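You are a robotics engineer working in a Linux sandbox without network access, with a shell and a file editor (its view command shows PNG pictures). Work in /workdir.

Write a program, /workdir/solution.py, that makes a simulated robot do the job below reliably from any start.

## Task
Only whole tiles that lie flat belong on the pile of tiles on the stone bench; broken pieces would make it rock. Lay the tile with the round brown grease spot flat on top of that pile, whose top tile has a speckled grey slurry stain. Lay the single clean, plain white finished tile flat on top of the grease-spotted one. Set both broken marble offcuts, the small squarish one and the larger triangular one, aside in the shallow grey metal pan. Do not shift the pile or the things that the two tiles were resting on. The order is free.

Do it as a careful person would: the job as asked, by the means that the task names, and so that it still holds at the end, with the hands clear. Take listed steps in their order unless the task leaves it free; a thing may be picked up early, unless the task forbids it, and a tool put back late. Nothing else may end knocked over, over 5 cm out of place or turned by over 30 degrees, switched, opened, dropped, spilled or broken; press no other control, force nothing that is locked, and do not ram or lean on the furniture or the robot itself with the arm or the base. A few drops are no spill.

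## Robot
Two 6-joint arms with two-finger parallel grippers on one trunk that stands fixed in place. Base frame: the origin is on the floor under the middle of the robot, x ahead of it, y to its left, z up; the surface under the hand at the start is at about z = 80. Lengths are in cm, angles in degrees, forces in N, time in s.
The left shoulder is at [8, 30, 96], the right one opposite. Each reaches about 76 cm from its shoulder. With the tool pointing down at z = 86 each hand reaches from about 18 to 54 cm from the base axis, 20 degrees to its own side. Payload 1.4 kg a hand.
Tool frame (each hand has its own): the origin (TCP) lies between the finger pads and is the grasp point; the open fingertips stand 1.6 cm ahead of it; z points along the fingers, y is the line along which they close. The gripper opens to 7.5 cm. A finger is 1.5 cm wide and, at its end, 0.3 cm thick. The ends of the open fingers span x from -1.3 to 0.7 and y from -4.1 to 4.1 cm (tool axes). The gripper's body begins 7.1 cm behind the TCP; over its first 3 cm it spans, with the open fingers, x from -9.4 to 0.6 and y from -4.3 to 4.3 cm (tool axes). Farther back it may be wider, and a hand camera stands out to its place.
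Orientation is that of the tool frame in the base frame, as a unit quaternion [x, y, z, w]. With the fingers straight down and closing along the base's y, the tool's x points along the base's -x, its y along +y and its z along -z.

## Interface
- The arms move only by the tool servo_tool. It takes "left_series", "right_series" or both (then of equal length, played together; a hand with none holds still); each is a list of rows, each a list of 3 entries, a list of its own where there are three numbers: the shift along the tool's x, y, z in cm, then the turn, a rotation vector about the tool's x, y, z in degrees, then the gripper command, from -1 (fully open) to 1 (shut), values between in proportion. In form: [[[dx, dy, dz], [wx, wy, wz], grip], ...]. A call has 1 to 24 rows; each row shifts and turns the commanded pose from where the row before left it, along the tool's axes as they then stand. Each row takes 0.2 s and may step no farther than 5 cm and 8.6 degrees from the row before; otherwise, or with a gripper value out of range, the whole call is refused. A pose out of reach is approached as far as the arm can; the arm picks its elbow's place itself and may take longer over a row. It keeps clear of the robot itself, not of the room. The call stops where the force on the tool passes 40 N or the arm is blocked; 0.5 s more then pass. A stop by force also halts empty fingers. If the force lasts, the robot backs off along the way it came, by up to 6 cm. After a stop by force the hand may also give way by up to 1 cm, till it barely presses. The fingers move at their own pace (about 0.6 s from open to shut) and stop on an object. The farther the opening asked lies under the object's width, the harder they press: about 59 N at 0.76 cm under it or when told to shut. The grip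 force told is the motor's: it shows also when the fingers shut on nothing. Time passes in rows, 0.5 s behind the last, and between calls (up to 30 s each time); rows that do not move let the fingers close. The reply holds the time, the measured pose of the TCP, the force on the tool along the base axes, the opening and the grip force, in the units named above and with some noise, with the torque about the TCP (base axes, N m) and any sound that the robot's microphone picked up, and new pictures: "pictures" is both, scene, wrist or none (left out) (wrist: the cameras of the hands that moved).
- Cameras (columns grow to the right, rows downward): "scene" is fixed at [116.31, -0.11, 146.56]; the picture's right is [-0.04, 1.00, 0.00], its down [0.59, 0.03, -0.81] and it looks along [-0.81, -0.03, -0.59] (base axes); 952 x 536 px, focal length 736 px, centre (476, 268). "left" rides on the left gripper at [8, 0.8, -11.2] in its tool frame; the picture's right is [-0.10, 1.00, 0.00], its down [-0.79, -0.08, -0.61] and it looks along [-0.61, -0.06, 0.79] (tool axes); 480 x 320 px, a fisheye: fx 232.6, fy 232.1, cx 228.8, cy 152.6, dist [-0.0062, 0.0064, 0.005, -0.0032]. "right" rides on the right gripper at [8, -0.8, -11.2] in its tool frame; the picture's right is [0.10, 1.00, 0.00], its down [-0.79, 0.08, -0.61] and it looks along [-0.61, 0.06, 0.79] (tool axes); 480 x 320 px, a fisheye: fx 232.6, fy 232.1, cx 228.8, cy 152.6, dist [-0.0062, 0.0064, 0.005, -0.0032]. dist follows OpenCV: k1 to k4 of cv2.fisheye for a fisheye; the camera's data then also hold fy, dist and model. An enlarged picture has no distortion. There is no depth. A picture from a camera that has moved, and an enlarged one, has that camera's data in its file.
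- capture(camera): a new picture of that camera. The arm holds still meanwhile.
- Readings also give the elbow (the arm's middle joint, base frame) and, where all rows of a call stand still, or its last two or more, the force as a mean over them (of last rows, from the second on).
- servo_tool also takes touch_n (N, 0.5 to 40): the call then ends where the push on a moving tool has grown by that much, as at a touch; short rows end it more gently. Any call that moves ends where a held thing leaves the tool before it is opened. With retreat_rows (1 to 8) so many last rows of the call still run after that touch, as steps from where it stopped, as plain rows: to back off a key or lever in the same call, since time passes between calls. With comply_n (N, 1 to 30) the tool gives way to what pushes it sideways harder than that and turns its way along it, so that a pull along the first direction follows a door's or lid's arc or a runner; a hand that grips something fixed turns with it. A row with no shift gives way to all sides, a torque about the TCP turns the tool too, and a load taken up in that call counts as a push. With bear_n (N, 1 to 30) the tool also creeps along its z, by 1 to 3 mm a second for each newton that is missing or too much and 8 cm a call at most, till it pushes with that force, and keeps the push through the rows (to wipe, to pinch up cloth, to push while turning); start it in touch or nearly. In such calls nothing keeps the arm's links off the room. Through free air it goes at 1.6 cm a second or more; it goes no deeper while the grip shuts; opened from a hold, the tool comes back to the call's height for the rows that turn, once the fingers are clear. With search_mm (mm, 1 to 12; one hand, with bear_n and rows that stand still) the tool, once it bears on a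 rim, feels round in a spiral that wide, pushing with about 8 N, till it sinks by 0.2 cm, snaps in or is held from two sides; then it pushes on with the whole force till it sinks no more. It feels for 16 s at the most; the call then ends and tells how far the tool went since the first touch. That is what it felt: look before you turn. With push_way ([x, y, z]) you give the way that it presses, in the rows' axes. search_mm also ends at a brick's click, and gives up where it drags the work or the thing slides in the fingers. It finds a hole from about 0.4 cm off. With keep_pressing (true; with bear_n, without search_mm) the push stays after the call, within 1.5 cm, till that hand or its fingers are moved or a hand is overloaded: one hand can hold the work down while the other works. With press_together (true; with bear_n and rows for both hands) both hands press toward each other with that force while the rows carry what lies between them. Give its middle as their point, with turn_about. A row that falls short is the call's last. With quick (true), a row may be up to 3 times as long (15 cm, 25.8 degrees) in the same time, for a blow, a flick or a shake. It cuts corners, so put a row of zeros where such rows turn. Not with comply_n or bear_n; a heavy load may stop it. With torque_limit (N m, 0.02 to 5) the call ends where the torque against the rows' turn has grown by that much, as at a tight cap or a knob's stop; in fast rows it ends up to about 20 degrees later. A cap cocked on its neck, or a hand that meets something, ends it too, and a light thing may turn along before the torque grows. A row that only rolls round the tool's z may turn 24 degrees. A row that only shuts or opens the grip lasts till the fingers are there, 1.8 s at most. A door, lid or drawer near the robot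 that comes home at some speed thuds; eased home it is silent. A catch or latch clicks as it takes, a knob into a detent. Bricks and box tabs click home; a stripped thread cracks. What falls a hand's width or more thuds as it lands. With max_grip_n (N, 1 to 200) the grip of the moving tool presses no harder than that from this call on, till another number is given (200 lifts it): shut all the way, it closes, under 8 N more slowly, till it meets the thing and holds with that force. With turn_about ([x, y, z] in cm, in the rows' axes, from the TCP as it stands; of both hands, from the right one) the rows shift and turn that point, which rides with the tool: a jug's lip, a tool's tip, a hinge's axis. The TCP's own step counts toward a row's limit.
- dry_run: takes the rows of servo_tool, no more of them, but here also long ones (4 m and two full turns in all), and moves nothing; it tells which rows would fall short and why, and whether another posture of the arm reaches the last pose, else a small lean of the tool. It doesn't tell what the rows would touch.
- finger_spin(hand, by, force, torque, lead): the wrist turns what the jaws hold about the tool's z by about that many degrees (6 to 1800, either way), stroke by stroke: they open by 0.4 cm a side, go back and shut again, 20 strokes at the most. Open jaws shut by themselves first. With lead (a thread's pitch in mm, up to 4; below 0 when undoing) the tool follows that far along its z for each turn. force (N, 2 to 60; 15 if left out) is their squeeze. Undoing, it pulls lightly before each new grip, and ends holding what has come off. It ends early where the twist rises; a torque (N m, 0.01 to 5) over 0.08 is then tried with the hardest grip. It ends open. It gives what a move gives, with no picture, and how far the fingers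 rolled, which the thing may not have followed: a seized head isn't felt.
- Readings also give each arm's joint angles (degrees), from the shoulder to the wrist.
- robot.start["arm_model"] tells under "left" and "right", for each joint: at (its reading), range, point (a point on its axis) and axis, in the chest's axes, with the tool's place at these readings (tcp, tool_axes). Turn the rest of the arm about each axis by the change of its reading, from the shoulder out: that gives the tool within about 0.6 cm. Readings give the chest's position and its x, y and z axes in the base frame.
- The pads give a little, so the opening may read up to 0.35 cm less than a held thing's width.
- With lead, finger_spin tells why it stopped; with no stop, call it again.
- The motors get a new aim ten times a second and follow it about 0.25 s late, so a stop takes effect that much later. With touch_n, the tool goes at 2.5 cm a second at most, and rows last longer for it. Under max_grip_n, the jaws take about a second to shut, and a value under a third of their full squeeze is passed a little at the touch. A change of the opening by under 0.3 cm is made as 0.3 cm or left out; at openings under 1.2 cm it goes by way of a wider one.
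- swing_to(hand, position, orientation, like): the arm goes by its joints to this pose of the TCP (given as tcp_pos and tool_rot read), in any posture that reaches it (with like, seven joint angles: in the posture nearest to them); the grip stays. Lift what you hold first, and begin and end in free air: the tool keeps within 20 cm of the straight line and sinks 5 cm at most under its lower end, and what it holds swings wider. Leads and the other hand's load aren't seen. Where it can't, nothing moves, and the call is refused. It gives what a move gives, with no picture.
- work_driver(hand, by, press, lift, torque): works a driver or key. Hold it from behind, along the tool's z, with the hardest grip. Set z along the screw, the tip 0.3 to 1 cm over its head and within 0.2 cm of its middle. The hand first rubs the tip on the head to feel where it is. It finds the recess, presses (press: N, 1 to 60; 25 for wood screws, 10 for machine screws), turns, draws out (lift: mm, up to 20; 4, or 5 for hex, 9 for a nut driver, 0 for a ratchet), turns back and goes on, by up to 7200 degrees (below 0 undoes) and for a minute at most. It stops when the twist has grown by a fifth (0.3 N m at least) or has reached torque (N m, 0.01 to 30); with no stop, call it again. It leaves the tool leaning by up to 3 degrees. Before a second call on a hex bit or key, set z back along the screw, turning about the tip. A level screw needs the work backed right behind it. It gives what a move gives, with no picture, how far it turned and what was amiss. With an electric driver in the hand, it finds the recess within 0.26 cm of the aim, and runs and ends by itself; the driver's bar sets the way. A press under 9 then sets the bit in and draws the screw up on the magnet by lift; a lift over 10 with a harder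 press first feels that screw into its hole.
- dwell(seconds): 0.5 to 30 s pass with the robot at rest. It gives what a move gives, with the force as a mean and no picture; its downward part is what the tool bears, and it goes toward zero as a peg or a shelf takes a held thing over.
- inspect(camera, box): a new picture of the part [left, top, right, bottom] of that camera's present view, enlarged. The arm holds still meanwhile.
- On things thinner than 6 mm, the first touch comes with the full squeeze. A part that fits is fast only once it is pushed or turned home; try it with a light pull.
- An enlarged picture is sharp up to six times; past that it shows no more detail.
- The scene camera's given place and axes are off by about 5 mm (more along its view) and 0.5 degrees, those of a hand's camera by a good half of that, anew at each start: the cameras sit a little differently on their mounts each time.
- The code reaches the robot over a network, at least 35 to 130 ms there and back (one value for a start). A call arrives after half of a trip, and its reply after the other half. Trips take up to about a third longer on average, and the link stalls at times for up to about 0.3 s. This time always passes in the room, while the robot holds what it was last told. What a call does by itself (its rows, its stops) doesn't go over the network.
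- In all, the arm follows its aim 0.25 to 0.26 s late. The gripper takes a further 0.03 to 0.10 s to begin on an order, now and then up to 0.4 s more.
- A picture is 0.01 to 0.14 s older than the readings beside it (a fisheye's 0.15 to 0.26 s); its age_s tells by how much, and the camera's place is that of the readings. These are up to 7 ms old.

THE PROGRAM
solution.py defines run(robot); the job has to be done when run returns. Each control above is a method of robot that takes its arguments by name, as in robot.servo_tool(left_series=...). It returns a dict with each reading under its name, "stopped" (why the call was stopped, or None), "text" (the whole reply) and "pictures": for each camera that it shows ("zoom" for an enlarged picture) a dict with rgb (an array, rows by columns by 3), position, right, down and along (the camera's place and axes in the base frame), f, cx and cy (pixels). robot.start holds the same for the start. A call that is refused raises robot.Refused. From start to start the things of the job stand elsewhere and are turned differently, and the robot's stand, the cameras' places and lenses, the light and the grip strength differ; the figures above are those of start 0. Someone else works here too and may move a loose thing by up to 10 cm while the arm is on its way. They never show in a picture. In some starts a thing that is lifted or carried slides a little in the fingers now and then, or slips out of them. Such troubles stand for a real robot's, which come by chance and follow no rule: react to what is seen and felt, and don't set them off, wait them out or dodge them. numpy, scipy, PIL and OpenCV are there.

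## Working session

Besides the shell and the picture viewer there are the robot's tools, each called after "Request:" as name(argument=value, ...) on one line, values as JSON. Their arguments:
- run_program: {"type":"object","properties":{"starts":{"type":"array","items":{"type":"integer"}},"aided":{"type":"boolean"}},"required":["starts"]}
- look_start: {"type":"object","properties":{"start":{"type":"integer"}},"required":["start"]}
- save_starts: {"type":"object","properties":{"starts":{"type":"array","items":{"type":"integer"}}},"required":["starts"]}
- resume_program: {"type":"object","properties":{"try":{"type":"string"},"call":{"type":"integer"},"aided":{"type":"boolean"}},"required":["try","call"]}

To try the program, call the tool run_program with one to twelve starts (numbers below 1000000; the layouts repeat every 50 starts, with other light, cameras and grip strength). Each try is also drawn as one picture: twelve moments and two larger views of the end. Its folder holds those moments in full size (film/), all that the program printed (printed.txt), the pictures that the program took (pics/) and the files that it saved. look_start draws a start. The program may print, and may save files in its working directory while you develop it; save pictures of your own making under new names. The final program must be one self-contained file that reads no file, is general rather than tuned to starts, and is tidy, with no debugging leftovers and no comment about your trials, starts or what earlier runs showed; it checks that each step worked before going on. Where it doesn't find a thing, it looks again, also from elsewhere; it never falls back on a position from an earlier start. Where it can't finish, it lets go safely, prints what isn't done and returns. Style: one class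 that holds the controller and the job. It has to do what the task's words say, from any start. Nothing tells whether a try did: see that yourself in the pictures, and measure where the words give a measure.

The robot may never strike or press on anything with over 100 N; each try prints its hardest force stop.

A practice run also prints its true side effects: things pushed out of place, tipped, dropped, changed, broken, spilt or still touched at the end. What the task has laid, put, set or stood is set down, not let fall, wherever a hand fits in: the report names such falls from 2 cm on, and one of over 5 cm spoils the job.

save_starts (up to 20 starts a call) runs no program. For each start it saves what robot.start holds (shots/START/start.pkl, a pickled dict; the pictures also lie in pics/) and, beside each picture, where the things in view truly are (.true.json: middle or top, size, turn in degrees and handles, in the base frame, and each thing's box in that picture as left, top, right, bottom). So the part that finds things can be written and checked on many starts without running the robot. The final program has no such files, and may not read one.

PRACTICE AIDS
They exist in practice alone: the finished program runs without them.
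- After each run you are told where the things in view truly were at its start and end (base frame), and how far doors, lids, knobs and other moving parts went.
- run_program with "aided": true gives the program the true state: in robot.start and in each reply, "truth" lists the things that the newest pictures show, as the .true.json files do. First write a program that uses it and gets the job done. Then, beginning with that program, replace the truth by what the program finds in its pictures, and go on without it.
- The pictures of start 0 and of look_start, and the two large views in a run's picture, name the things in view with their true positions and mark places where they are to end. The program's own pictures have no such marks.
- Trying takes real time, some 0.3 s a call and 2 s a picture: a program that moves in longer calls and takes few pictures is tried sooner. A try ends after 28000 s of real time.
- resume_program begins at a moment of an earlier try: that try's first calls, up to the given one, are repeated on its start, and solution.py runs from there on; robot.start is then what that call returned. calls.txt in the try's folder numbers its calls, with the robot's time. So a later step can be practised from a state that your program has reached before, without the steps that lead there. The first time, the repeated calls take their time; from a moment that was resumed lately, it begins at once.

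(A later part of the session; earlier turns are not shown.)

View /workdir/v/m0.png

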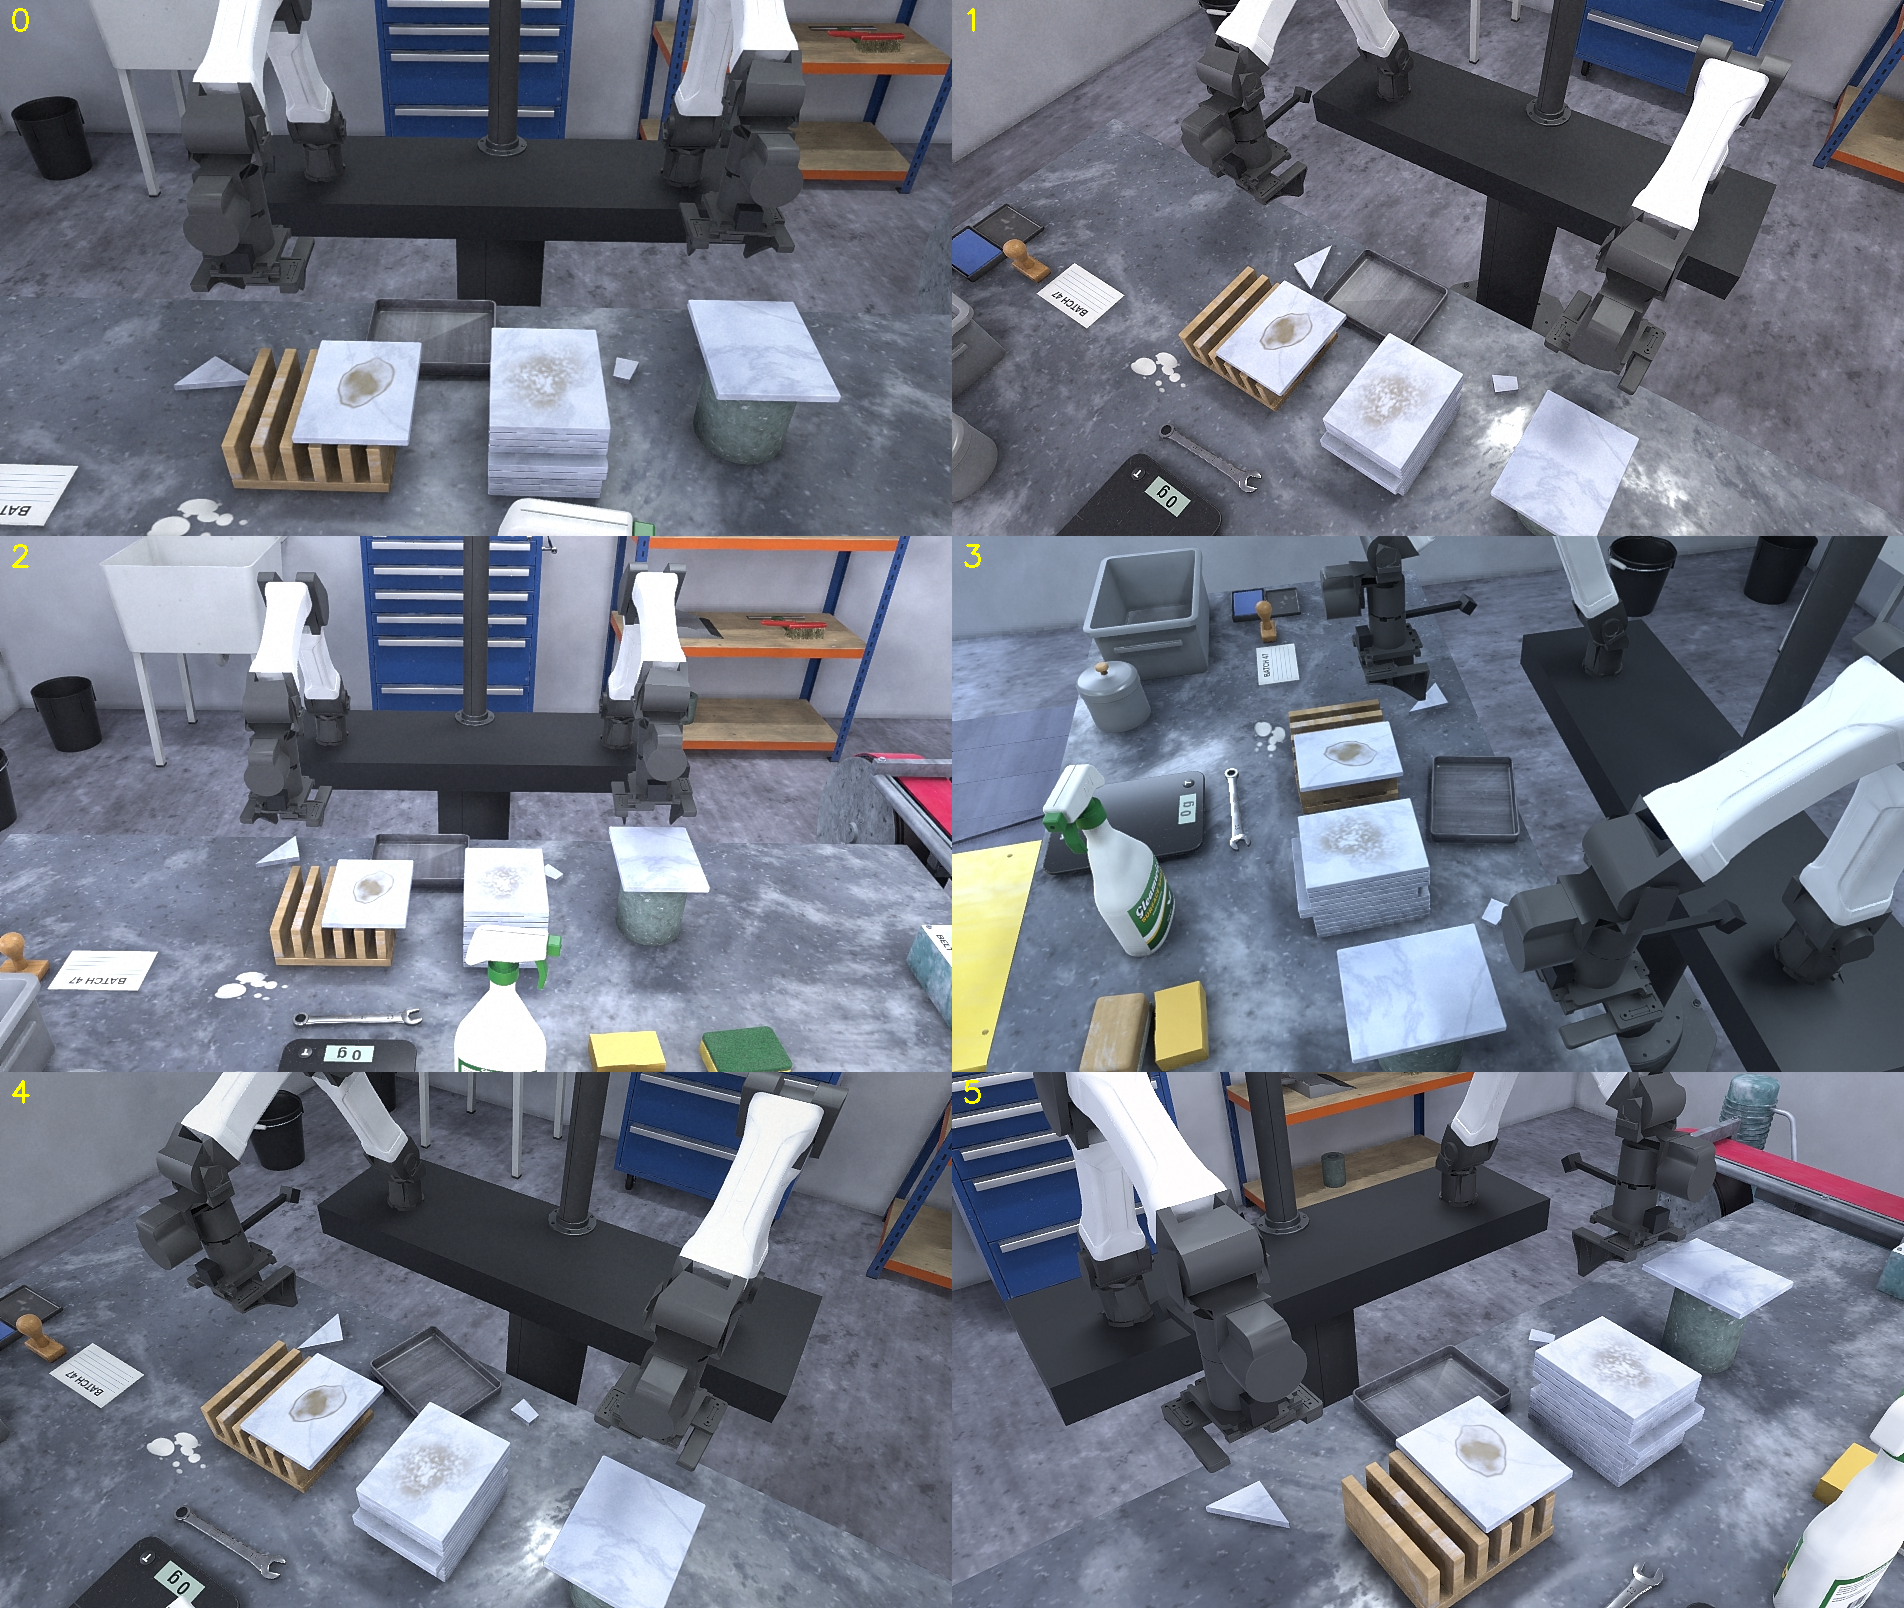

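```bash
cd /workdir; cat > summ.py <<'E'
import json,pickle,sys,numpy as np
for s in range(40):
    T=json.load(open(f'shots/{s}/pics/000_scene.true.json'))['things']
    st=pickle.load(open(f'shots/{s}/start.pkl','rb'))
    d={}
    for t in T:
        n=t['name']
        if n=='marble offcut': n='small' if t['size'][0]<5 else 'tri'
        d[n]=t
    p=d['slurry-stained tile']['centre']
    def f(n): 
        if n not in d: return 'none'
        t=d[n]; return f"({t['centre'][0]:.0f},{t['centre'][1]:.0f},{t['yaw']:.0f})"
    rel=lambda n: tuple(np.round(np.array(d[n]['centre'])-p,1).tolist())+(d[n]['yaw'],) if n in d else None
    ok=rel('grease-spotted tile')==(-.5,-20.2,-3.,90.) and rel('finished tile')==(-2.6,22.5,2.5,90.)
    c=st['pictures']['scene']['position']
    print(s,'pile',p[:2],ok,'pan',f('settling pan'),'sm',f('small'),'tri',f('tri'),'cam',np.round(c).astype(int).tolist(), 'L',round(st['left_tcp_pos'][0]),round(st['left_tcp_pos'][2]),'R',round(st['right_tcp_pos'][0]))
E
python3 summ.py; python3 -c "
import json
for s in (1,3,5,12,17,21):
  print([ (t['centre'],t['yaw']) for t in json.load(open(f'/workdir/shots/{s}/pics/000_scene.true.json'))['things'] if t['name']=='raw tile'])
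"
```

```text
0 pile [59.0, 5.0] True pan (42,-9,180) sm (47,16,153) tri (49,-36,98) cam [116, 0, 147] L 31 88 R 40
1 pile [64.0, 10.0] True pan (47,-4,180) sm (50,20,-63) tri (48,-19,-163) cam [90, 32, 162] L 40 89 R 40
2 pile [59.0, 5.0] True pan (42,-9,180) sm (45,13,-140) tri (40,-33,-31) cam [144, 0, 159] L 39 89 R 40
3 pile [54.0, 5.0] True pan (35,-8,166) sm (38,12,-141) tri (36,-34,49) cam [57, 59, 153] L 31 89 R 40
4 pile [54.0, 10.0] True pan (36,-3,-17) sm (35,12,-114) tri (38,-22,-1) cam [86, 35, 155] L 31 89 R 40
5 pile [59.0, 10.0] True pan (42,-4,180) sm (41,17,-154) tri (43,-30,39) cam [97, -47, 143] L 40 89 R 40
6 pile [59.0, 0.0] True pan (41,-15,170) sm (45,1,107) tri (40,-34,-94) cam [19, 78, 181] L 30 88 R 40
7 pile [59.0, 5.0] True pan (42,-17,171) sm (45,-4,164) tri (39,-35,50) cam [120, -53, 176] L 31 88 R 40
8 pile [54.0, 5.0] True pan (36,-20,168) sm (33,9,-152) tri (38,-39,-89) cam [104, -26, 197] L 31 88 R 40
9 pile [54.0, 10.0] True pan (34,-4,176) sm (32,22,-42) tri (39,-25,-141) cam [114, 11, 187] L 31 88 R 40
10 pile [59.0, 10.0] True pan (40,-3,-6) sm (36,12,-115) tri (51,-29,13) cam [103, -54, 187] L 40 89 R 40
11 pile [59.0, 5.0] True pan (42,-7,0) sm (37,6,37) tri (42,-31,-23) cam [126, 41, 169] L 31 88 R 40
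12 pile [54.0, 5.0] True pan (37,-9,180) sm (42,5,-68) tri (32,-24,-86) cam [61, 60, 149] L 31 88 R 39
13 pile [54.0, 5.0] True pan (37,-9,180) sm (39,4,-103) tri (37,-32,48) cam [45, 50, 164] L 30 89 R 40
14 pile [59.0, 5.0] True pan (43,-7,0) sm (51,15,156) tri (38,-37,-163) cam [-1, -39, 165] L 31 88 R 40
15 pile [59.0, 5.0] True pan (42,-9,180) sm (35,6,-76) tri (36,-26,-91) cam [58, 52, 161] L 31 88 R 40
16 pile [64.0, 0.0] True pan (47,-14,180) sm (45,5,123) tri (47,-32,128) cam [90, 38, 156] L 40 89 R 40
17 pile [59.0, 10.0] True pan (41,-0,-80) sm (44,12,-77) tri (44,-34,-175) cam [50, 74, 145] L 31 89 R 40
18 pile [59.0, 0.0] True pan (41,-11,-10) sm (52,10,69) tri (44,-38,-177) cam [134, 33, 166] L 31 88 R 40
19 pile [59.0, 10.0] True pan (40,8,89) sm (39,24,28) tri (39,-25,90) cam [98, -1, 163] L 30 88 R 40
20 pile [54.0, 10.0] True pan (37,-4,180) sm (38,11,-159) tri (39,-27,-83) cam [46, 57, 163] L 31 89 R 40
21 pile [54.0, 5.0] True pan (37,-9,180) sm (39,6,-13) tri (39,-38,124) cam [67, -55, 163] L 31 89 R 40
22 pile [64.0, 5.0] True pan (47,-9,180) sm (41,5,-54) tri (43,-25,22) cam [128, 32, 174] L 40 89 R 40
23 pile [59.0, 5.0] True pan (40,-15,-1) sm (39,19,57) tri (50,-36,44) cam [111, -21, 149] L 31 89 R 40
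24 pile [64.0, 10.0] True pan (46,-6,96) sm (48,13,175) tri (46,-32,3) cam [88, -62, 142] L 40 88 R 40
25 pile [64.0, 5.0] True pan (46,-8,2) sm (53,5,-110) tri (54,-37,-52) cam [73, 64, 148] L 40 89 R 39
26 pile [59.0, 5.0] True pan (42,-9,180) sm (43,19,69) tri (44,-30,-25) cam [76, 87, 171] L 31 88 R 40
27 pile [59.0, 5.0] True pan (39,1,5) sm (44,17,121) tri (45,-31,173) cam [106, -4, 152] L 31 89 R 40
28 pile [59.0, 5.0] True pan (42,-9,180) sm (38,15,-166) tri (40,-30,-52) cam [-2, 77, 178] L 31 88 R 40
29 pile [54.0, 10.0] True pan (38,-11,5) sm (36,17,35) tri (34,-28,118) cam [78, 59, 146] L 31 88 R 40
30 pile [64.0, 5.0] True pan (47,-9,180) sm (52,17,-172) tri (45,-35,170) cam [89, 35, 162] L 40 89 R 40
31 pile [59.0, 0.0] True pan (40,-6,4) sm (36,12,17) tri (44,-40,145) cam [77, -61, 156] L 31 88 R 40
32 pile [59.0, 10.0] True pan (42,-4,180) sm (40,16,-66) tri (45,-34,-176) cam [106, 12, 155] L 31 89 R 40
33 pile [64.0, 10.0] True pan (48,-4,-2) sm (49,11,134) tri (46,-26,-27) cam [28, 50, 169] L 40 89 R 40
34 pile [59.0, 5.0] True pan (43,-9,-178) sm (39,6,-137) tri (45,-25,126) cam [31, 49, 166] L 31 88 R 40
35 pile [54.0, 5.0] True pan (37,-9,180) sm (38,11,-178) tri (45,-36,142) cam [83, -52, 155] L 31 88 R 40
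36 pile [59.0, 10.0] True pan (42,-4,180) sm (40,12,-149) tri (40,-24,160) cam [108, -14, 143] L 31 89 R 40
37 pile [59.0, 0.0] True pan (43,-9,3) sm (39,4,-42) tri (46,-29,95) cam [89, 11, 163] L 31 89 R 40
38 pile [64.0, 5.0] True pan (44,-4,-177) sm (46,11,-8) tri (43,-22,139) cam [104, 7, 153] L 40 89 R 40
39 pile [59.0, 5.0] True pan (42,-8,-165) sm (38,15,49) tri (42,-35,-44) cam [108, -62, 180] L 31 88 R 40
[([64.0, 10.0, 88.5], 90.0), ([64.0, 10.0, 89.5], 90.0), ([64.0, 10.0, 87.5], 90.0), ([64.0, 10.0, 84.5], 90.0), ([64.0, 10.0, 83.5], 90.0), ([64.0, 10.0, 82.5], 90.0), ([64.0, 10.0, 81.5], 90.0), ([64.0, 10.0, 80.5], 90.0)]
[([54.0, 5.0, 88.5], 90.0), ([54.0, 5.0, 89.5], 90.0), ([54.0, 5.0, 87.5], 90.0), ([54.0, 5.0, 84.5], 90.0), ([54.0, 5.0, 83.5], 90.0), ([54.0, 5.0, 82.5], 90.0), ([54.0, 5.0, 81.5], 90.0)]
[([59.0, 10.0, 88.5], 90.0), ([59.0, 10.0, 89.5], 90.0), ([59.0, 10.0, 87.5], 90.0), ([59.0, 10.0, 84.5], 90.0), ([59.0, 10.0, 83.5], 90.0), ([59.0, 10.0, 82.5], 90.0), ([59.0, 10.0, 81.5], 90.0), ([60.5, 10.0, 86.5], 90.0)]
[([54.0, 5.0, 88.5], 90.0), ([54.0, 5.0, 89.5], 90.0), ([54.0, 5.0, 87.5], 90.0), ([54.0, 5.0, 84.5], 90.0), ([54.0, 5.0, 83.5], 90.0), ([54.0, 5.0, 82.5], 90.0), ([54.0, 5.0, 81.5], 90.0)]
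[([59.0, 10.0, 88.5], 90.0), ([59.0, 10.0, 89.5], 90.0), ([59.0, 10.0, 87.5], 90.0), ([59.0, 10.0, 84.5], 90.0), ([59.0, 10.0, 83.5], 90.0), ([59.0, 10.0, 82.5], 90.0), ([59.0, 10.0, 81.5], 90.0)]
[([54.0, 5.0, 88.5], 90.0), ([54.0, 5.0, 89.5], 90.0), ([54.0, 5.0, 87.5], 90.0), ([54.0, 5.0, 84.5], 90.0), ([54.0, 5.0, 83.5], 90.0), ([54.0, 5.0, 82.5], 90.0), ([54.0, 5.0, 81.5], 90.0)]
```

View /workdir/v/m6.png

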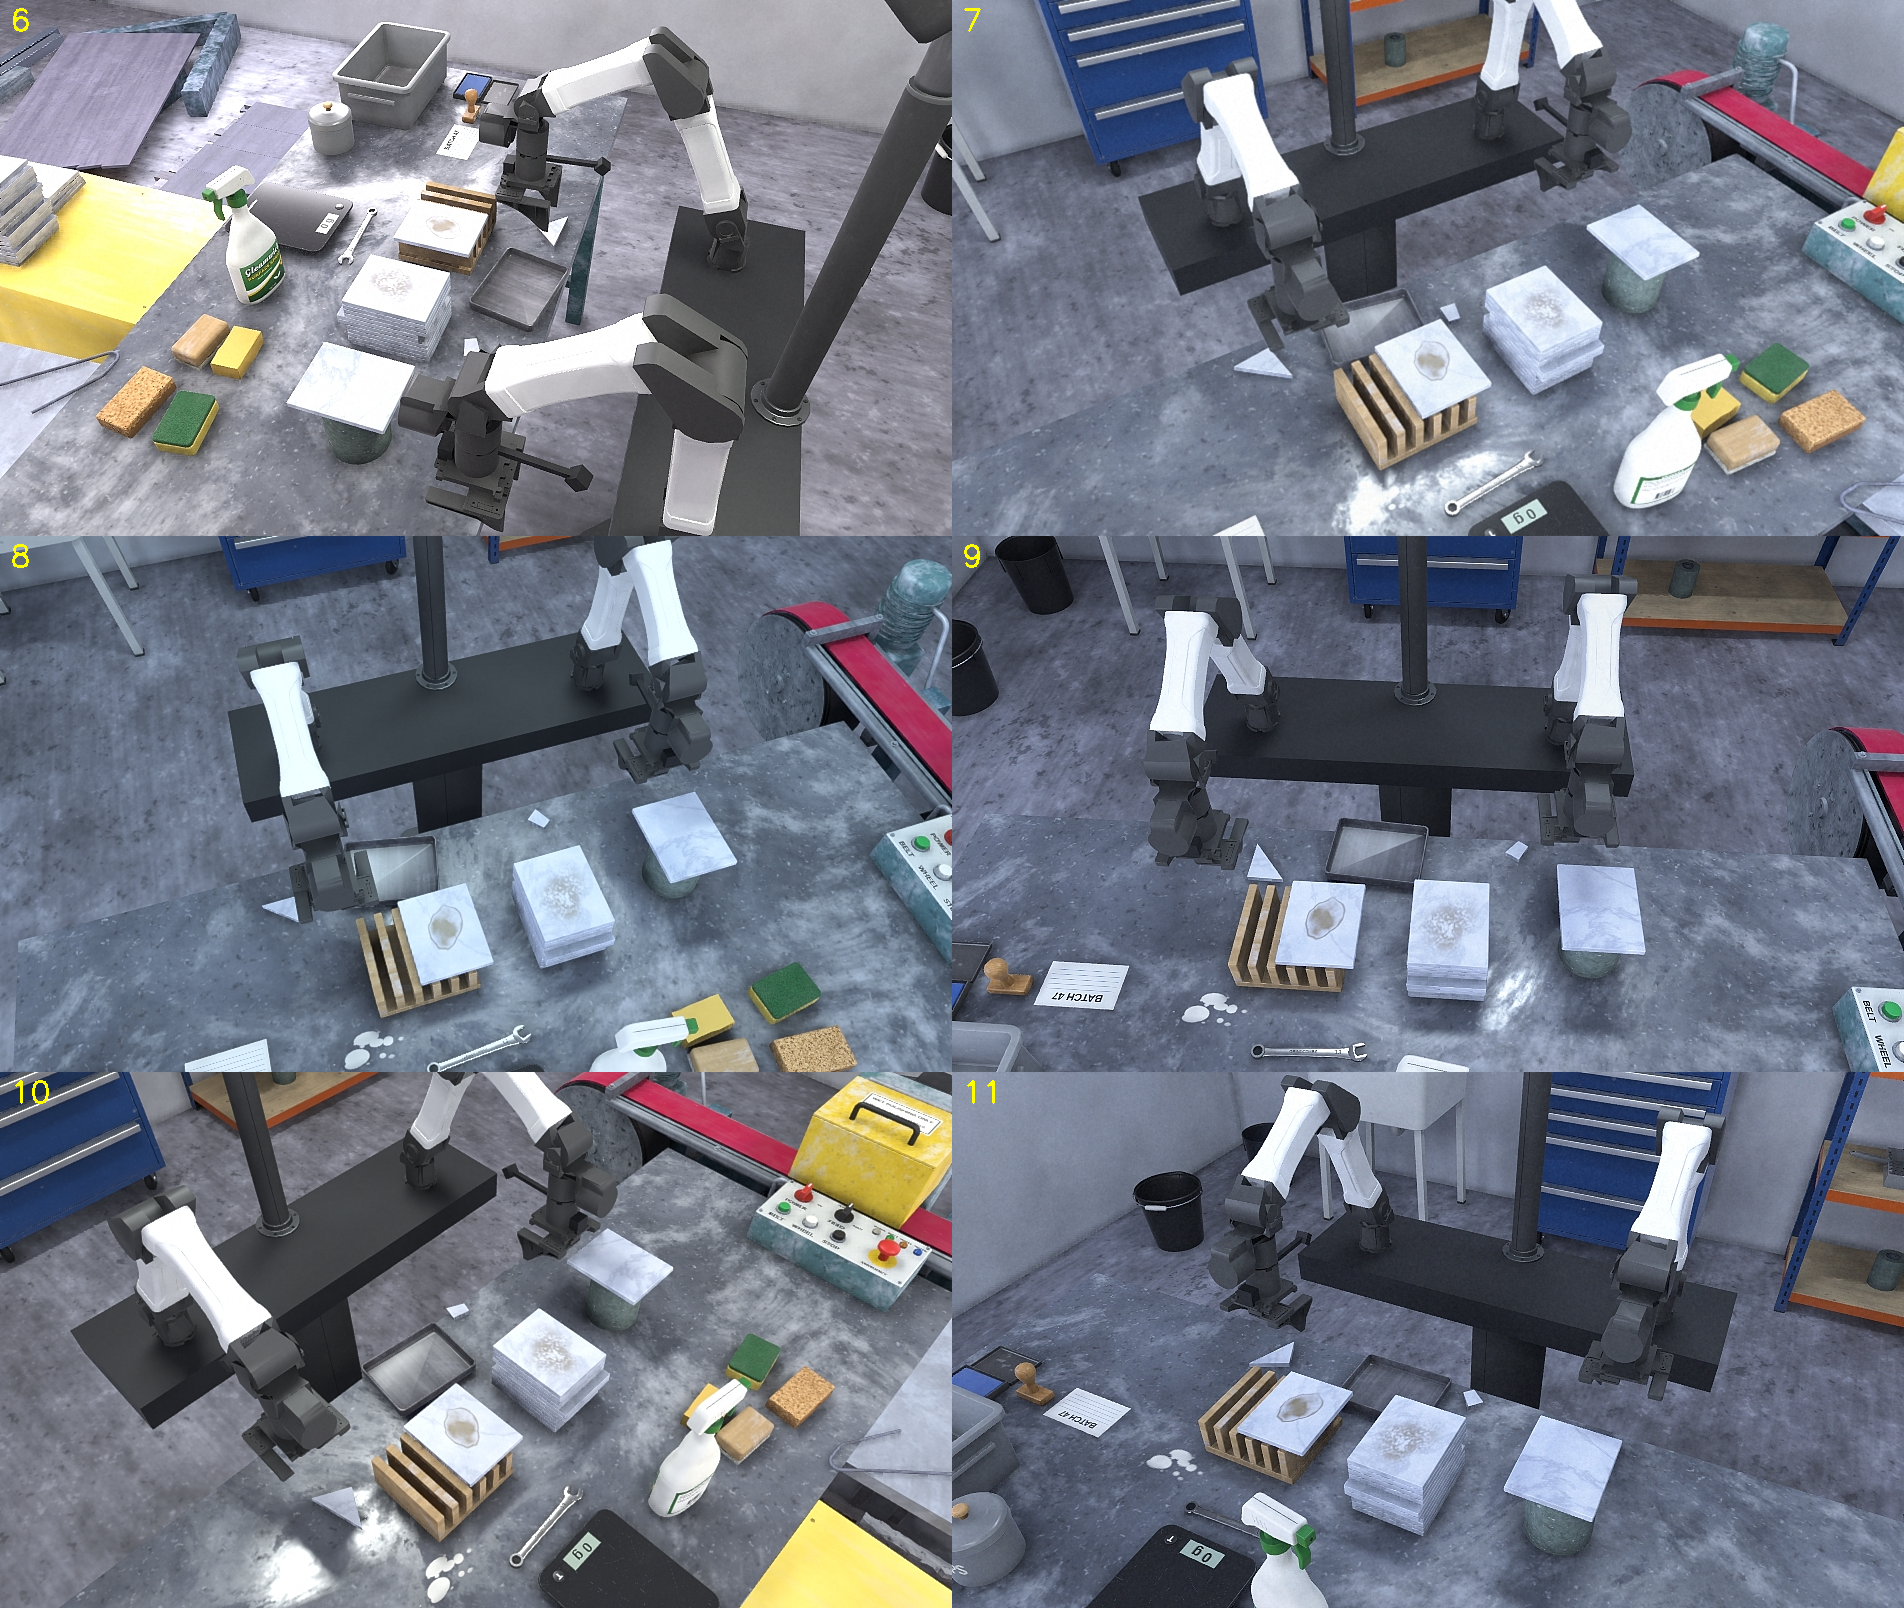

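```bash
cd /workdir; python3 -c "
import pickle,numpy as np,cv2
rows=[]
for s in (0,2):
    st=pickle.load(open(f'shots/{s}/start.pkl','rb'))
    rows.append(np.hstack([cv2.resize(st['pictures'][c]['rgb'][:,:,::-1],None,fx=1.5,fy=1.5,interpolation=cv2.INTER_CUBIC) for c in ('left','right')]))
cv2.imwrite('v/a.png',np.vstack(rows))
"
cat > kin.py <<'E'
import numpy as np,pickle
from scipy.spatial.transform import Rotation as Rot
from scipy.optimize import least_squares
class Arm:
    def __init__(s,m,chest=(0,0,96)):
        keep=[0,1,3,4,5,6]
        s.at=np.array(m['at'])[keep]; s.rng=np.array(m['range'])[keep]
        s.pt=np.array(m['point'])[keep]+chest; s.ax=np.array(m['axis'])[keep]
        s.ax/=np.linalg.norm(s.ax,axis=1)[:,None]
        s.tcp=np.array(m['tcp'])+chest; s.R=Rot.from_matrix(np.array(m['tool_axes']).T).as_matrix()
    def fk(s,q,full=False):
        R=np.eye(3);t=np.zeros(3);pts=[]
        for i in range(6):
            pts.append(R@s.pt[i]+t)
            Ri=Rot.from_rotvec(s.ax[i]*np.radians(q[i]-s.at[i])).as_matrix()
            t=t+R@(s.pt[i]-Ri@s.pt[i]);R=R@Ri
        if full: return R@s.tcp+t,R@s.R,np.array(pts)
        return R@s.tcp+t,R@s.R
    def ik(s,p,R,q0=None,lim=True):
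        def f(q):
            pp,RR=s.fk(q); return np.r_[pp-p,20*Rot.from_matrix(R.T@RR).as_rotvec()]
        q0=s.at if q0 is None else q0
        b=(s.rng[:,0],s.rng[:,1]) if lim else (-np.inf,np.inf)
        r=least_squares(f,np.clip(q0,s.rng[:,0]+.1,s.rng[:,1]-.1),bounds=b)
        return r.x,np.linalg.norm(r.fun)
def flat(yaw,up):
    z=np.array([np.cos(np.radians(yaw)),np.sin(np.radians(yaw)),0]);y=np.array([0,0,up*1.]);return np.c_[np.cross(y,z),y,z]
E
cat > t1.py <<'E'
from kin import *
np.set_printoptions(precision=0,suppress=True,linewidth=150)
st=pickle.load(open('shots/0/start.pkl','rb'))
A={h:Arm(st['arm_model'][h]) for h in('left','right')}
for name,off in (('grease',(-7,-15.2,87.5)),('fin',(-9,27.5,93)),('finmid',(-8.8,22.5,93)),('pile',(-8.5,7,91.5)),('pilemid',(-8.5,0,91.5))):
  for up in (1,-1):
    for yaw in (0,-15,-30,-45,-60):
      out=[]
      for px,py in ((54,10),(54,0),(64,0),(64,10)):
        p=np.array([px+off[0],py+off[1],off[2]])
        a=A['left'];q,e=a.ik(p,flat(yaw,up),np.array([10,50,110,-70,90,up*90.]),lim=False)
        bad=e>.1 or (q<a.rng[:,0]).any() or (q>a.rng[:,1]).any()
        out.append(f"{'X' if bad else ' '}q5={q[3]:4.0f} q6={q[4]:4.0f}")
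      print(name,up,yaw,*out,sep=' | ')
E
python3 t1.py
```

```text
grease | 1 | 0 | Xq5= -70 q6= 148 | Xq5= -50 q6= 154 | Xq5= -23 q6= 145 | Xq5= -58 q6= 139
grease | 1 | -15 | Xq5= -78 q6= 131 | Xq5= -61 q6= 137 | Xq5= -47 q6= 128 | Xq5= -66 q6= 121
grease | 1 | -30 | Xq5= -85 q6= 112 | Xq5= -68 q6= 119 | Xq5= -55 q6= 110 | Xq5= -71 q6= 102
grease | 1 | -45 | Xq5= -88 q6=  90 | Xq5= -73 q6=  99 | Xq5= -60 q6=  90 | Xq5= -74 q6=  81
grease | 1 | -60 | Xq5= -89 q6=  69 | Xq5= -76 q6=  79 | Xq5= -61 q6=  70 | Xq5= -73 q6=  61
grease | -1 | 0 |  q5= -84 q6= 142 |  q5= -68 q6= 149 |  q5= -55 q6= 140 |  q5= -71 q6= 132
grease | -1 | -15 | Xq5= -88 q6= 121 |  q5= -73 q6= 130 |  q5= -60 q6= 120 |  q5= -74 q6= 111
grease | -1 | -30 | Xq5= -89 q6=  99 |  q5= -76 q6= 109 |  q5= -61 q6= 100 |  q5= -73 q6=  91
grease | -1 | -45 |  q5= -86 q6=  77 |  q5= -75 q6=  88 |  q5= -58 q6=  81 |  q5= -69 q6=  71
grease | -1 | -60 |  q5= -81 q6=  57 |  q5= -71 q6=  68 |  q5= -52 q6=  62 |  q5= -63 q6=  52
fin | 1 | 0 | Xq5=-106 q6=  82 | Xq5=-104 q6= 107 | Xq5= -86 q6= 102 | Xq5= -87 q6=  85
fin | 1 | -15 | Xq5=-105 q6=  56 | Xq5=-108 q6=  81 | Xq5= -88 q6=  79 | Xq5= -87 q6=  62
fin | 1 | -30 | Xq5=-100 q6=  32 | Xq5=-107 q6=  55 | Xq5= -87 q6=  56 | Xq5= -84 q6=  40
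fin | 1 | -45 | Xq5= -93 q6=  11 | Xq5=-101 q6=  31 | Xq5= -83 q6=  35 | Xq5= -78 q6=  20
fin | 1 | -60 | Xq5= -86 q6=  -6 | Xq5= -94 q6=  10 | Xq5= -78 q6=  15 | Xq5= -72 q6=   2
fin | -1 | 0 | Xq5=-100 q6=  62 | Xq5=-107 q6=  85 |  q5= -87 q6=  87 |  q5= -84 q6=  70
fin | -1 | -15 | Xq5= -93 q6=  41 | Xq5=-101 q6=  61 |  q5= -83 q6=  65 |  q5= -78 q6=  50
fin | -1 | -30 |  q5= -86 q6=  24 | Xq5= -94 q6=  40 |  q5= -78 q6=  45 |  q5= -72 q6=  32
fin | -1 | -45 |  q5= -78 q6=   9 |  q5= -86 q6=  23 |  q5= -71 q6=  28 |  q5= -64 q6=  16
fin | -1 | -60 | Xq5= -71 q6=  -5 |  q5= -79 q6=   8 |  q5= -63 q6=  12 | Xq5= -56 q6=   2
finmid | 1 | 0 | Xq5=-106 q6=  95 | Xq5=-100 q6= 118 | Xq5= -83 q6= 110 | Xq5= -87 q6=  93
finmid | 1 | -15 | Xq5=-107 q6=  68 | Xq5=-105 q6=  94 | Xq5= -86 q6=  88 | Xq5= -88 q6=  70
finmid | 1 | -30 | Xq5=-104 q6=  43 | Xq5=-106 q6=  68 | Xq5= -87 q6=  65 | Xq5= -86 q6=  48
finmid | 1 | -45 | Xq5= -97 q6=  20 | Xq5=-102 q6=  42 | Xq5= -84 q6=  43 | Xq5= -81 q6=  27
finmid | 1 | -60 | Xq5= -90 q6=   2 | Xq5= -96 q6=  20 | Xq5= -79 q6=  23 | Xq5= -75 q6=   8
finmid | -1 | 0 | Xq5=-104 q6=  73 | Xq5=-106 q6=  98 |  q5= -87 q6=  95 |  q5= -86 q6=  78
finmid | -1 | -15 | Xq5= -97 q6=  51 | Xq5=-102 q6=  73 |  q5= -84 q6=  73 |  q5= -81 q6=  57
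finmid | -1 | -30 | Xq5= -90 q6=  32 | Xq5= -96 q6=  50 |  q5= -79 q6=  53 |  q5= -75 q6=  38
finmid | -1 | -45 |  q5= -83 q6=  15 | Xq5= -89 q6=  31 |  q5= -73 q6=  35 |  q5= -68 q6=  22
finmid | -1 | -60 | Xq5= -76 q6=   1 |  q5= -81 q6=  15 |  q5= -65 q6=  18 |  q5= -60 q6=   7
pile | 1 | 0 | Xq5= -97 q6= 127 | Xq5= -85 q6= 140 | Xq5= -72 q6= 130 | Xq5= -82 q6= 118
pile | 1 | -15 | Xq5=-104 q6= 105 | Xq5= -91 q6= 121 | Xq5= -78 q6= 110 | Xq5= -86 q6=  97
pile | 1 | -30 | Xq5=-107 q6=  80 | Xq5= -96 q6=  99 | Xq5= -81 q6=  89 | Xq5= -88 q6=  74
pile | 1 | -45 | Xq5=-105 q6=  55 | Xq5= -98 q6=  75 | Xq5= -81 q6=  68 | Xq5= -86 q6=  52
pile | 1 | -60 | Xq5=-100 q6=  32 | Xq5= -96 q6=  52 | Xq5= -79 q6=  46 | Xq5= -82 q6=  31
pile | -1 | 0 | Xq5=-107 q6= 111 | Xq5= -96 q6= 129 |  q5= -81 q6= 120 |  q5= -88 q6= 105
pile | -1 | -15 | Xq5=-106 q6=  85 | Xq5= -98 q6= 105 |  q5= -81 q6=  98 |  q5= -86 q6=  82
pile | -1 | -30 | Xq5=-100 q6=  62 | Xq5= -96 q6=  82 |  q5= -79 q6=  76 |  q5= -82 q6=  61
pile | -1 | -45 | Xq5= -93 q6=  42 | Xq5= -91 q6=  60 |  q5= -74 q6=  56 |  q5= -76 q6=  42
pile | -1 | -60 |  q5= -85 q6=  24 |  q5= -85 q6=  40 |  q5= -67 q6=  38 |  q5= -68 q6=  25
pilemid | 1 | 0 | Xq5= -89 q6= 137 | Xq5= -75 q6= 146 | Xq5= -64 q6= 136 | Xq5= -75 q6= 127
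pilemid | 1 | -15 | Xq5= -95 q6= 117 | Xq5= -82 q6= 128 | Xq5= -70 q6= 118 | Xq5= -81 q6= 107
pilemid | 1 | -30 | Xq5=-100 q6=  94 | Xq5= -87 q6= 108 | Xq5= -74 q6=  98 | Xq5= -83 q6=  85
pilemid | 1 | -45 | Xq5=-101 q6=  70 | Xq5= -90 q6=  86 | Xq5= -76 q6=  77 | Xq5= -83 q6=  63
pilemid | 1 | -60 | Xq5= -98 q6=  46 | Xq5= -90 q6=  63 | Xq5= -75 q6=  55 | Xq5= -80 q6=  42
pilemid | -1 | 0 | Xq5=-100 q6= 124 |  q5= -87 q6= 138 |  q5= -74 q6= 128 |  q5= -83 q6= 115
pilemid | -1 | -15 | Xq5=-101 q6= 100 | Xq5= -90 q6= 116 |  q5= -76 q6= 107 |  q5= -83 q6=  93
pilemid | -1 | -30 | Xq5= -98 q6=  76 | Xq5= -90 q6=  93 |  q5= -75 q6=  86 |  q5= -80 q6=  72
pilemid | -1 | -45 | Xq5= -92 q6=  54 |  q5= -87 q6=  71 |  q5= -71 q6=  65 |  q5= -75 q6=  52
pilemid | -1 | -60 |  q5= -85 q6=  36 |  q5= -81 q6=  51 |  q5= -65 q6=  47 |  q5= -68 q6=  34
```

View /workdir/v/a.png

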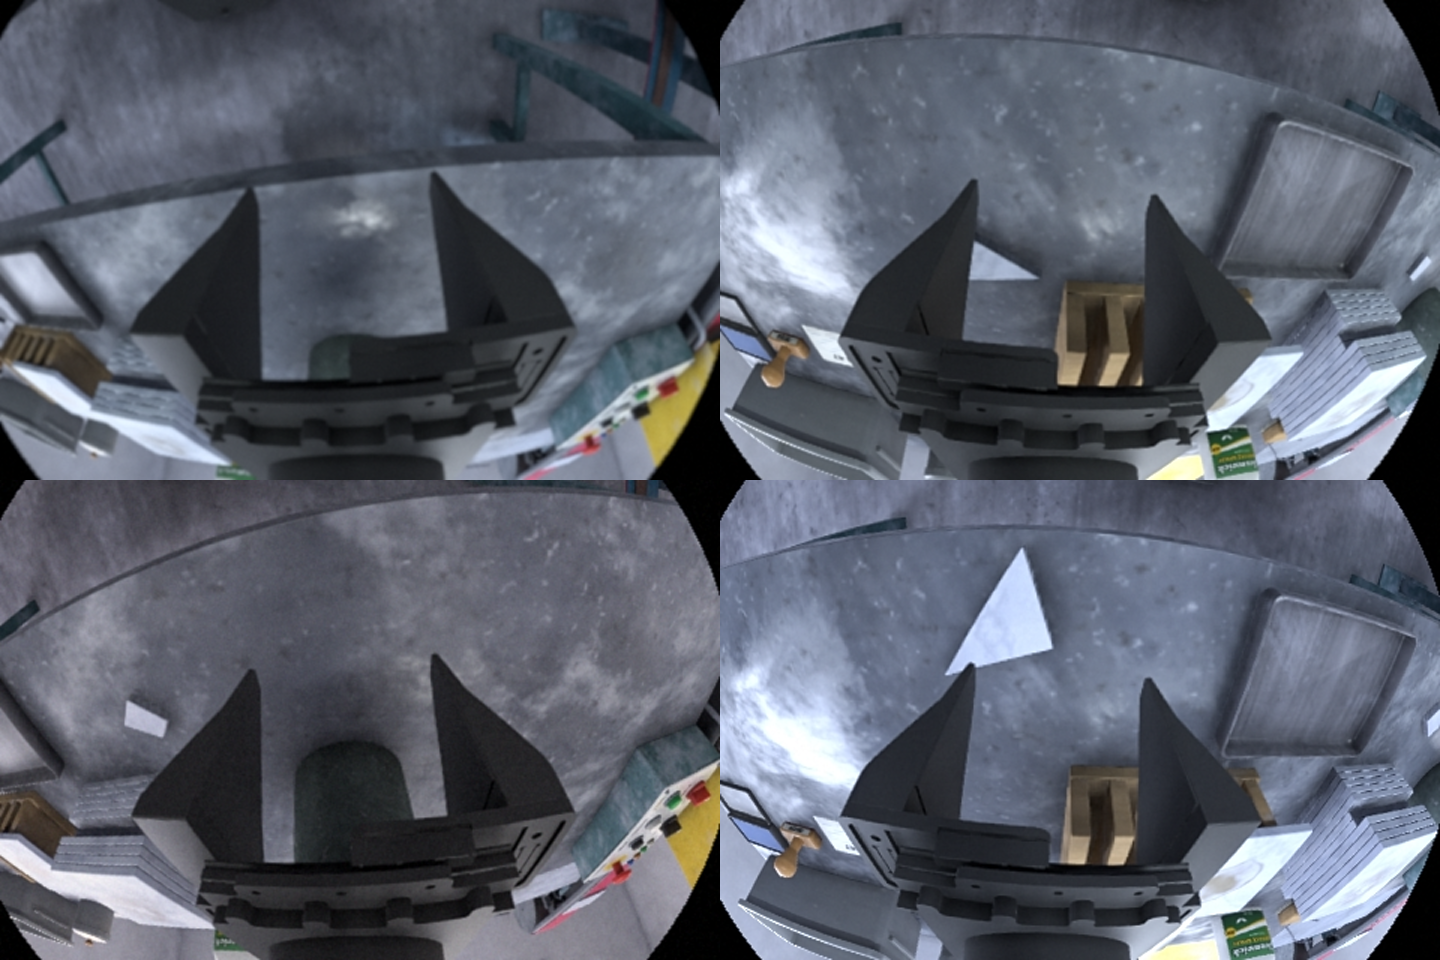

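```bash
cd /workdir; cat > solution.py <<'E'
import numpy as np, os, sys, pickle, time
from scipy.spatial.transform import Rotation as Rot
def show(tag,r,h):
    print(tag, r['t'], r[h+'_tcp_pos'], np.round(Rot.from_quat(r[h+'_tool_rot']).as_rotvec(degrees=True),1), r[h+'_joint angles'], r[h+'_contact_force'], r[h+'_width'], r['stopped'])
def flat(yaw,up):
    z=np.array([np.cos(np.radians(yaw)),np.sin(np.radians(yaw)),0]);y=np.array([0,0,up*1.]);return np.c_[np.cross(y,z),y,z]
def zoom(robot,p,w=200):
    c=robot.start['pictures']['scene'];d=np.array(p)-c['position']
    u=c['cx']+c['f']*d@c['right']/(d@c['along']);v=c['cy']+c['f']*d@c['down']/(d@c['along'])
    return robot.inspect(camera='scene',box=[int(u-w/2),int(max(0,v-w*.35)),int(u+w/2),int(max(0,v-w*.35)+w*.7)])
def run(robot):
    print(os.getcwd(), os.path.exists('/workdir/kin.py'), [k for k in dir(robot) if k[0]!='_'])
    Z=[[0,0,0],[0,0,0],-1]
    h='right'
    for i in range(2): show('zero',robot.servo_tool(right_series=[Z]),h)
    r=robot.servo_tool(right_series=[[[0,0,-2],[0,0,0],-1]]*5,left_series=[[[0,0,-2],[0,0,0],-1]]*5);show('up10',r,h)
    print(r['text'])
    for i in range(2): show('zero',robot.servo_tool(right_series=[Z]),h)
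    for i in range(6): show('fwd.2',robot.servo_tool(right_series=[[[-.2,0,0],[0,0,0],-1]]),h)
    for i in range(6): show('back.2',robot.servo_tool(right_series=[[[.2,0,0],[0,0,0],-1]]),h)
    for i in range(5): show('dn.3',robot.servo_tool(right_series=[[[0,0,.3],[0,0,0],-1]]),h)
    for i in range(5): show('left.3',robot.servo_tool(right_series=[[[0,.3,0],[0,0,0],-1]]),h)
    print(robot.dry_run(right_series=[[[-30,0,0],[0,0,0],-1]])['text'])
    r=robot.swing_to(hand='right',position=[52,0,105],orientation=Rot.from_matrix(flat(60,-1)).as_quat().tolist());show('swing',r,h)
    print(r['text'])
    for i in range(2): show('zero',robot.servo_tool(right_series=[Z],pictures='both' if i else 'none'),h)
    r=zoom(robot,[48,-8,105],280);print(r['text'],{k:v for k,v in r['pictures']['zoom'].items() if k!='rgb'},r['pictures']['zoom']['rgb'].shape)
    r=robot.inspect(camera='right',box=[120,60,360,220]);print({k:v for k,v in r['pictures']['zoom'].items() if k!='rgb'},r['pictures']['zoom']['rgb'].shape)
    r=robot.servo_tool(right_series=[[[0,0,0],[0,0,-22.5],-1]]*4);show('roll',r,h)
    r=zoom(robot,[48,-8,105],280)
    r=robot.servo_tool(right_series=[[[0,0,0],[0,0,0],1]]);show('shut',r,h)
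    r=zoom(robot,[48,-8,105],280)
E
```

```text
(no output)
```

Request:
run_program(starts=[0], aided=true)

```text
start 0: the program ran to its end; ended at 27 s after 37 calls; force stops 0; side effects: none; picture: runs/003_start0/film.png
truly, at the start (base frame, cm): grease-spotted tile middle [58.5, -15.2, 87.5], turned 90.0 degrees; slurry-stained tile middle [59.0, 5.0, 90.5], turned 90.0 degrees; finished tile middle [56.4, 27.5, 93.0], turned 90.0 degrees; marble offcut middle [47.3, 15.8, 80.5], turned 153.0 degrees; settling pan middle [42.0, -9.0, 81.1], turned 180.0 degrees; marble offcut middle [49.1, -35.7, 80.5], turned 98.0 degrees; drying rack middle [59.0, -20.0, 83.5], turned 90.0 degrees; spare polishing wheel middle [56.5, 27.9, 86.2], turned 90.0 degrees; batch card middle [68.0, -53.0, 80.1], turned -90.0 degrees; raw tile middle [59.0, 5.0, 88.5], turned 90.0 degrees; raw tile middle [59.0, 5.0, 89.5], turned 90.0 degrees; raw tile middle [59.0, 5.0, 87.5], turned 90.0 degrees; raw tile middle [59.0, 5.0, 84.5], turned 90.0 degrees; raw tile middle [59.0, 5.0, 83.5], turned 90.0 degrees; raw tile middle [59.0, 5.0, 82.5], turned 90.0 degrees; raw tile middle [59.0, 5.0, 81.5], turned 90.0 degrees
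truly, at the end (base frame, cm): grease-spotted tile middle [58.5, -15.2, 87.5], turned 90.0 degrees; slurry-stained tile middle [59.0, 5.0, 90.5], turned 90.0 degrees; finished tile middle [56.4, 27.5, 93.0], turned 90.0 degrees; marble offcut middle [47.3, 15.8, 80.5], turned 153.0 degrees; settling pan middle [42.0, -9.0, 81.1], turned 180.0 degrees; marble offcut middle [49.1, -35.7, 80.5], turned 98.0 degrees; raw tile middle [59.0, 5.0, 89.5], turned 90.0 degrees; raw tile middle [59.0, 5.0, 88.5], turned 90.0 degrees; raw tile middle [59.0, 5.0, 87.5], turned 90.0 degrees; raw tile middle [60.5, 5.0, 86.5], turned 90.0 degrees; raw tile middle [60.5, 5.0, 85.5], turned 90.0 degrees; raw tile middle [59.0, 5.0, 84.5], turned 90.0 degrees; raw tile middle [59.0, 5.0, 83.5], turned 90.0 degrees; raw tile middle [59.0, 5.0, 82.5], turned 90.0 degrees; raw tile middle [59.0, 5.0, 81.5], turned 90.0 degrees; raw tile middle [59.0, 5.0, 80.5], turned 90.0 degrees
   1.1 -179.5    0.5] [1.0, 24.9, 0.0, 77.3, 78.3, 90.4, 0.4] [1.3, -0.9, -1.1] 7.49 None
left.3 19.7 [39.69, -29.12, 96.67] [   1.1 -179.5    0.5] [1.6, 24.8, 0.0, 77.3, 78.3, 90.4, 0.9] [1.5, -0.6, -0.6] 7.49 None
left.3 20.5 [39.68, -28.82, 96.69] [   1.1 -179.5    0.5] [2.0, 24.8, 0.0, 77.3, 78.3, 90.4, 1.4] [1.9, -0.7, -1.0] 7.49 None
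left.3 21.2 [39.72, -28.51, 96.65] [   1.1 -179.5    0.5] [2.5, 24.8, 0.0, 77.3, 78.2, 90.4, 1.8] [3.1, -0.3, 0.9] 7.49 None
right hand would fall short: row 1 (row 1: joint 4 at its end (1 is at the shoulder); short by 23.9 cm and 0.0 degrees; no clear posture reaches the last pose from here)
swing 22.8 [52.32, 0.01, 104.51] [-88.1  24.3 -23.2] [27.6, 21.0, 0.0, 121.5, -51.8, 57.9, -89.7] [4.9, 1.6, -0.2] 7.49 None
t: 22.8
left_tcp_pos: [30.32, 30.13, 98.11]
left_tool_rot: [0.003, 1.0, 0.004, -0.006]
left_contact_force: [0.4, 0.0, -1.8]
left_moment: [0.0, -0.05, 0.01]
left_width: 7.49
left_grip_force: 0.1
left_joint angles: [0.0, 3.9, 0.0, 100.4, 76.3, 90.4, -0.3]
left_elbow: [9.81, 30.03, 122.3]
right_tcp_pos: [52.32, 0.01, 104.51]
right_tool_rot: [0.685, -0.189, 0.18, -0.68]
right_contact_force: [4.9, 1.6, -0.2]
right_moment: [-0.02, 0.18, -0.07]
right_width: 7.49
right_grip_force: 0.2
right_joint angles: [27.6, 21.0, 0.0, 121.5, -51.8, 57.9, -89.7]
right_elbow: [16.21, -24.7, 120.61]
chest position: [-0.01, -0.0, 96.01]
chest axes: [[1.0, 0.0, 0.0], [0.0, 1.0, 0.0], [0.0, 0.0, 1.0]]
zero 23.6 [52.28, -0.0, 104.44] [-88.2  24.4 -23.1] [27.7, 21.0, 0.0, 121.7, -51.8, 58.0, -89.7] [2.8, 2.6, -1.1] 7.49 None
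zero 24.4 [52.28, -0.0, 104.44] [-88.2  24.4 -23.1] [27.7, 21.0, 0.0, 121.7, -51.8, 58.0, -89.7] [3.5, 1.8, -1.1] 7.49 None
2.73 times; it has an f, cx and cy of its own {'position': array([ 1.1631e+02, -1.1000e-01,  1.4656e+02]), 'right': array([-0.0425,  0.9991,  0.    ]), 'down': array([ 0.587 ,  0.025 , -0.8092]), 'along': array([-0.8085, -0.0344, -0.5875]), 'f': 2013.6, 'cx': 601.8, 'cy': 437.6, 'age_s': 0.064} (536, 952, 3)
{'position': array([ 53.57, -13.65, 105.3 ]), 'right': array([ 0.0682, -0.0531, -0.9963]), 'down': array([-0.9894, -0.1321, -0.0606]), 'along': array([-0.1284,  0.9898, -0.0616]), 'f': 395.2, 'cx': 212.6, 'cy': 267.8, 'age_s': 0.247} (480, 480, 3)
roll 25.5 [51.98, 0.11, 105.66] [-91.6   1.3 -46.1] [27.3, 24.2, 0.0, 122.6, -58.8, 57.5, -117.4] [-0.3, 0.1, 1.1] 7.49 None
shut 26.7 [51.97, 0.09, 105.59] [-91.6   1.4 -46.2] [27.3, 24.2, 0.0, 122.8, -58.8, 57.5, -117.4] [0.7, 0.8, 1.8] 0.0 None
```

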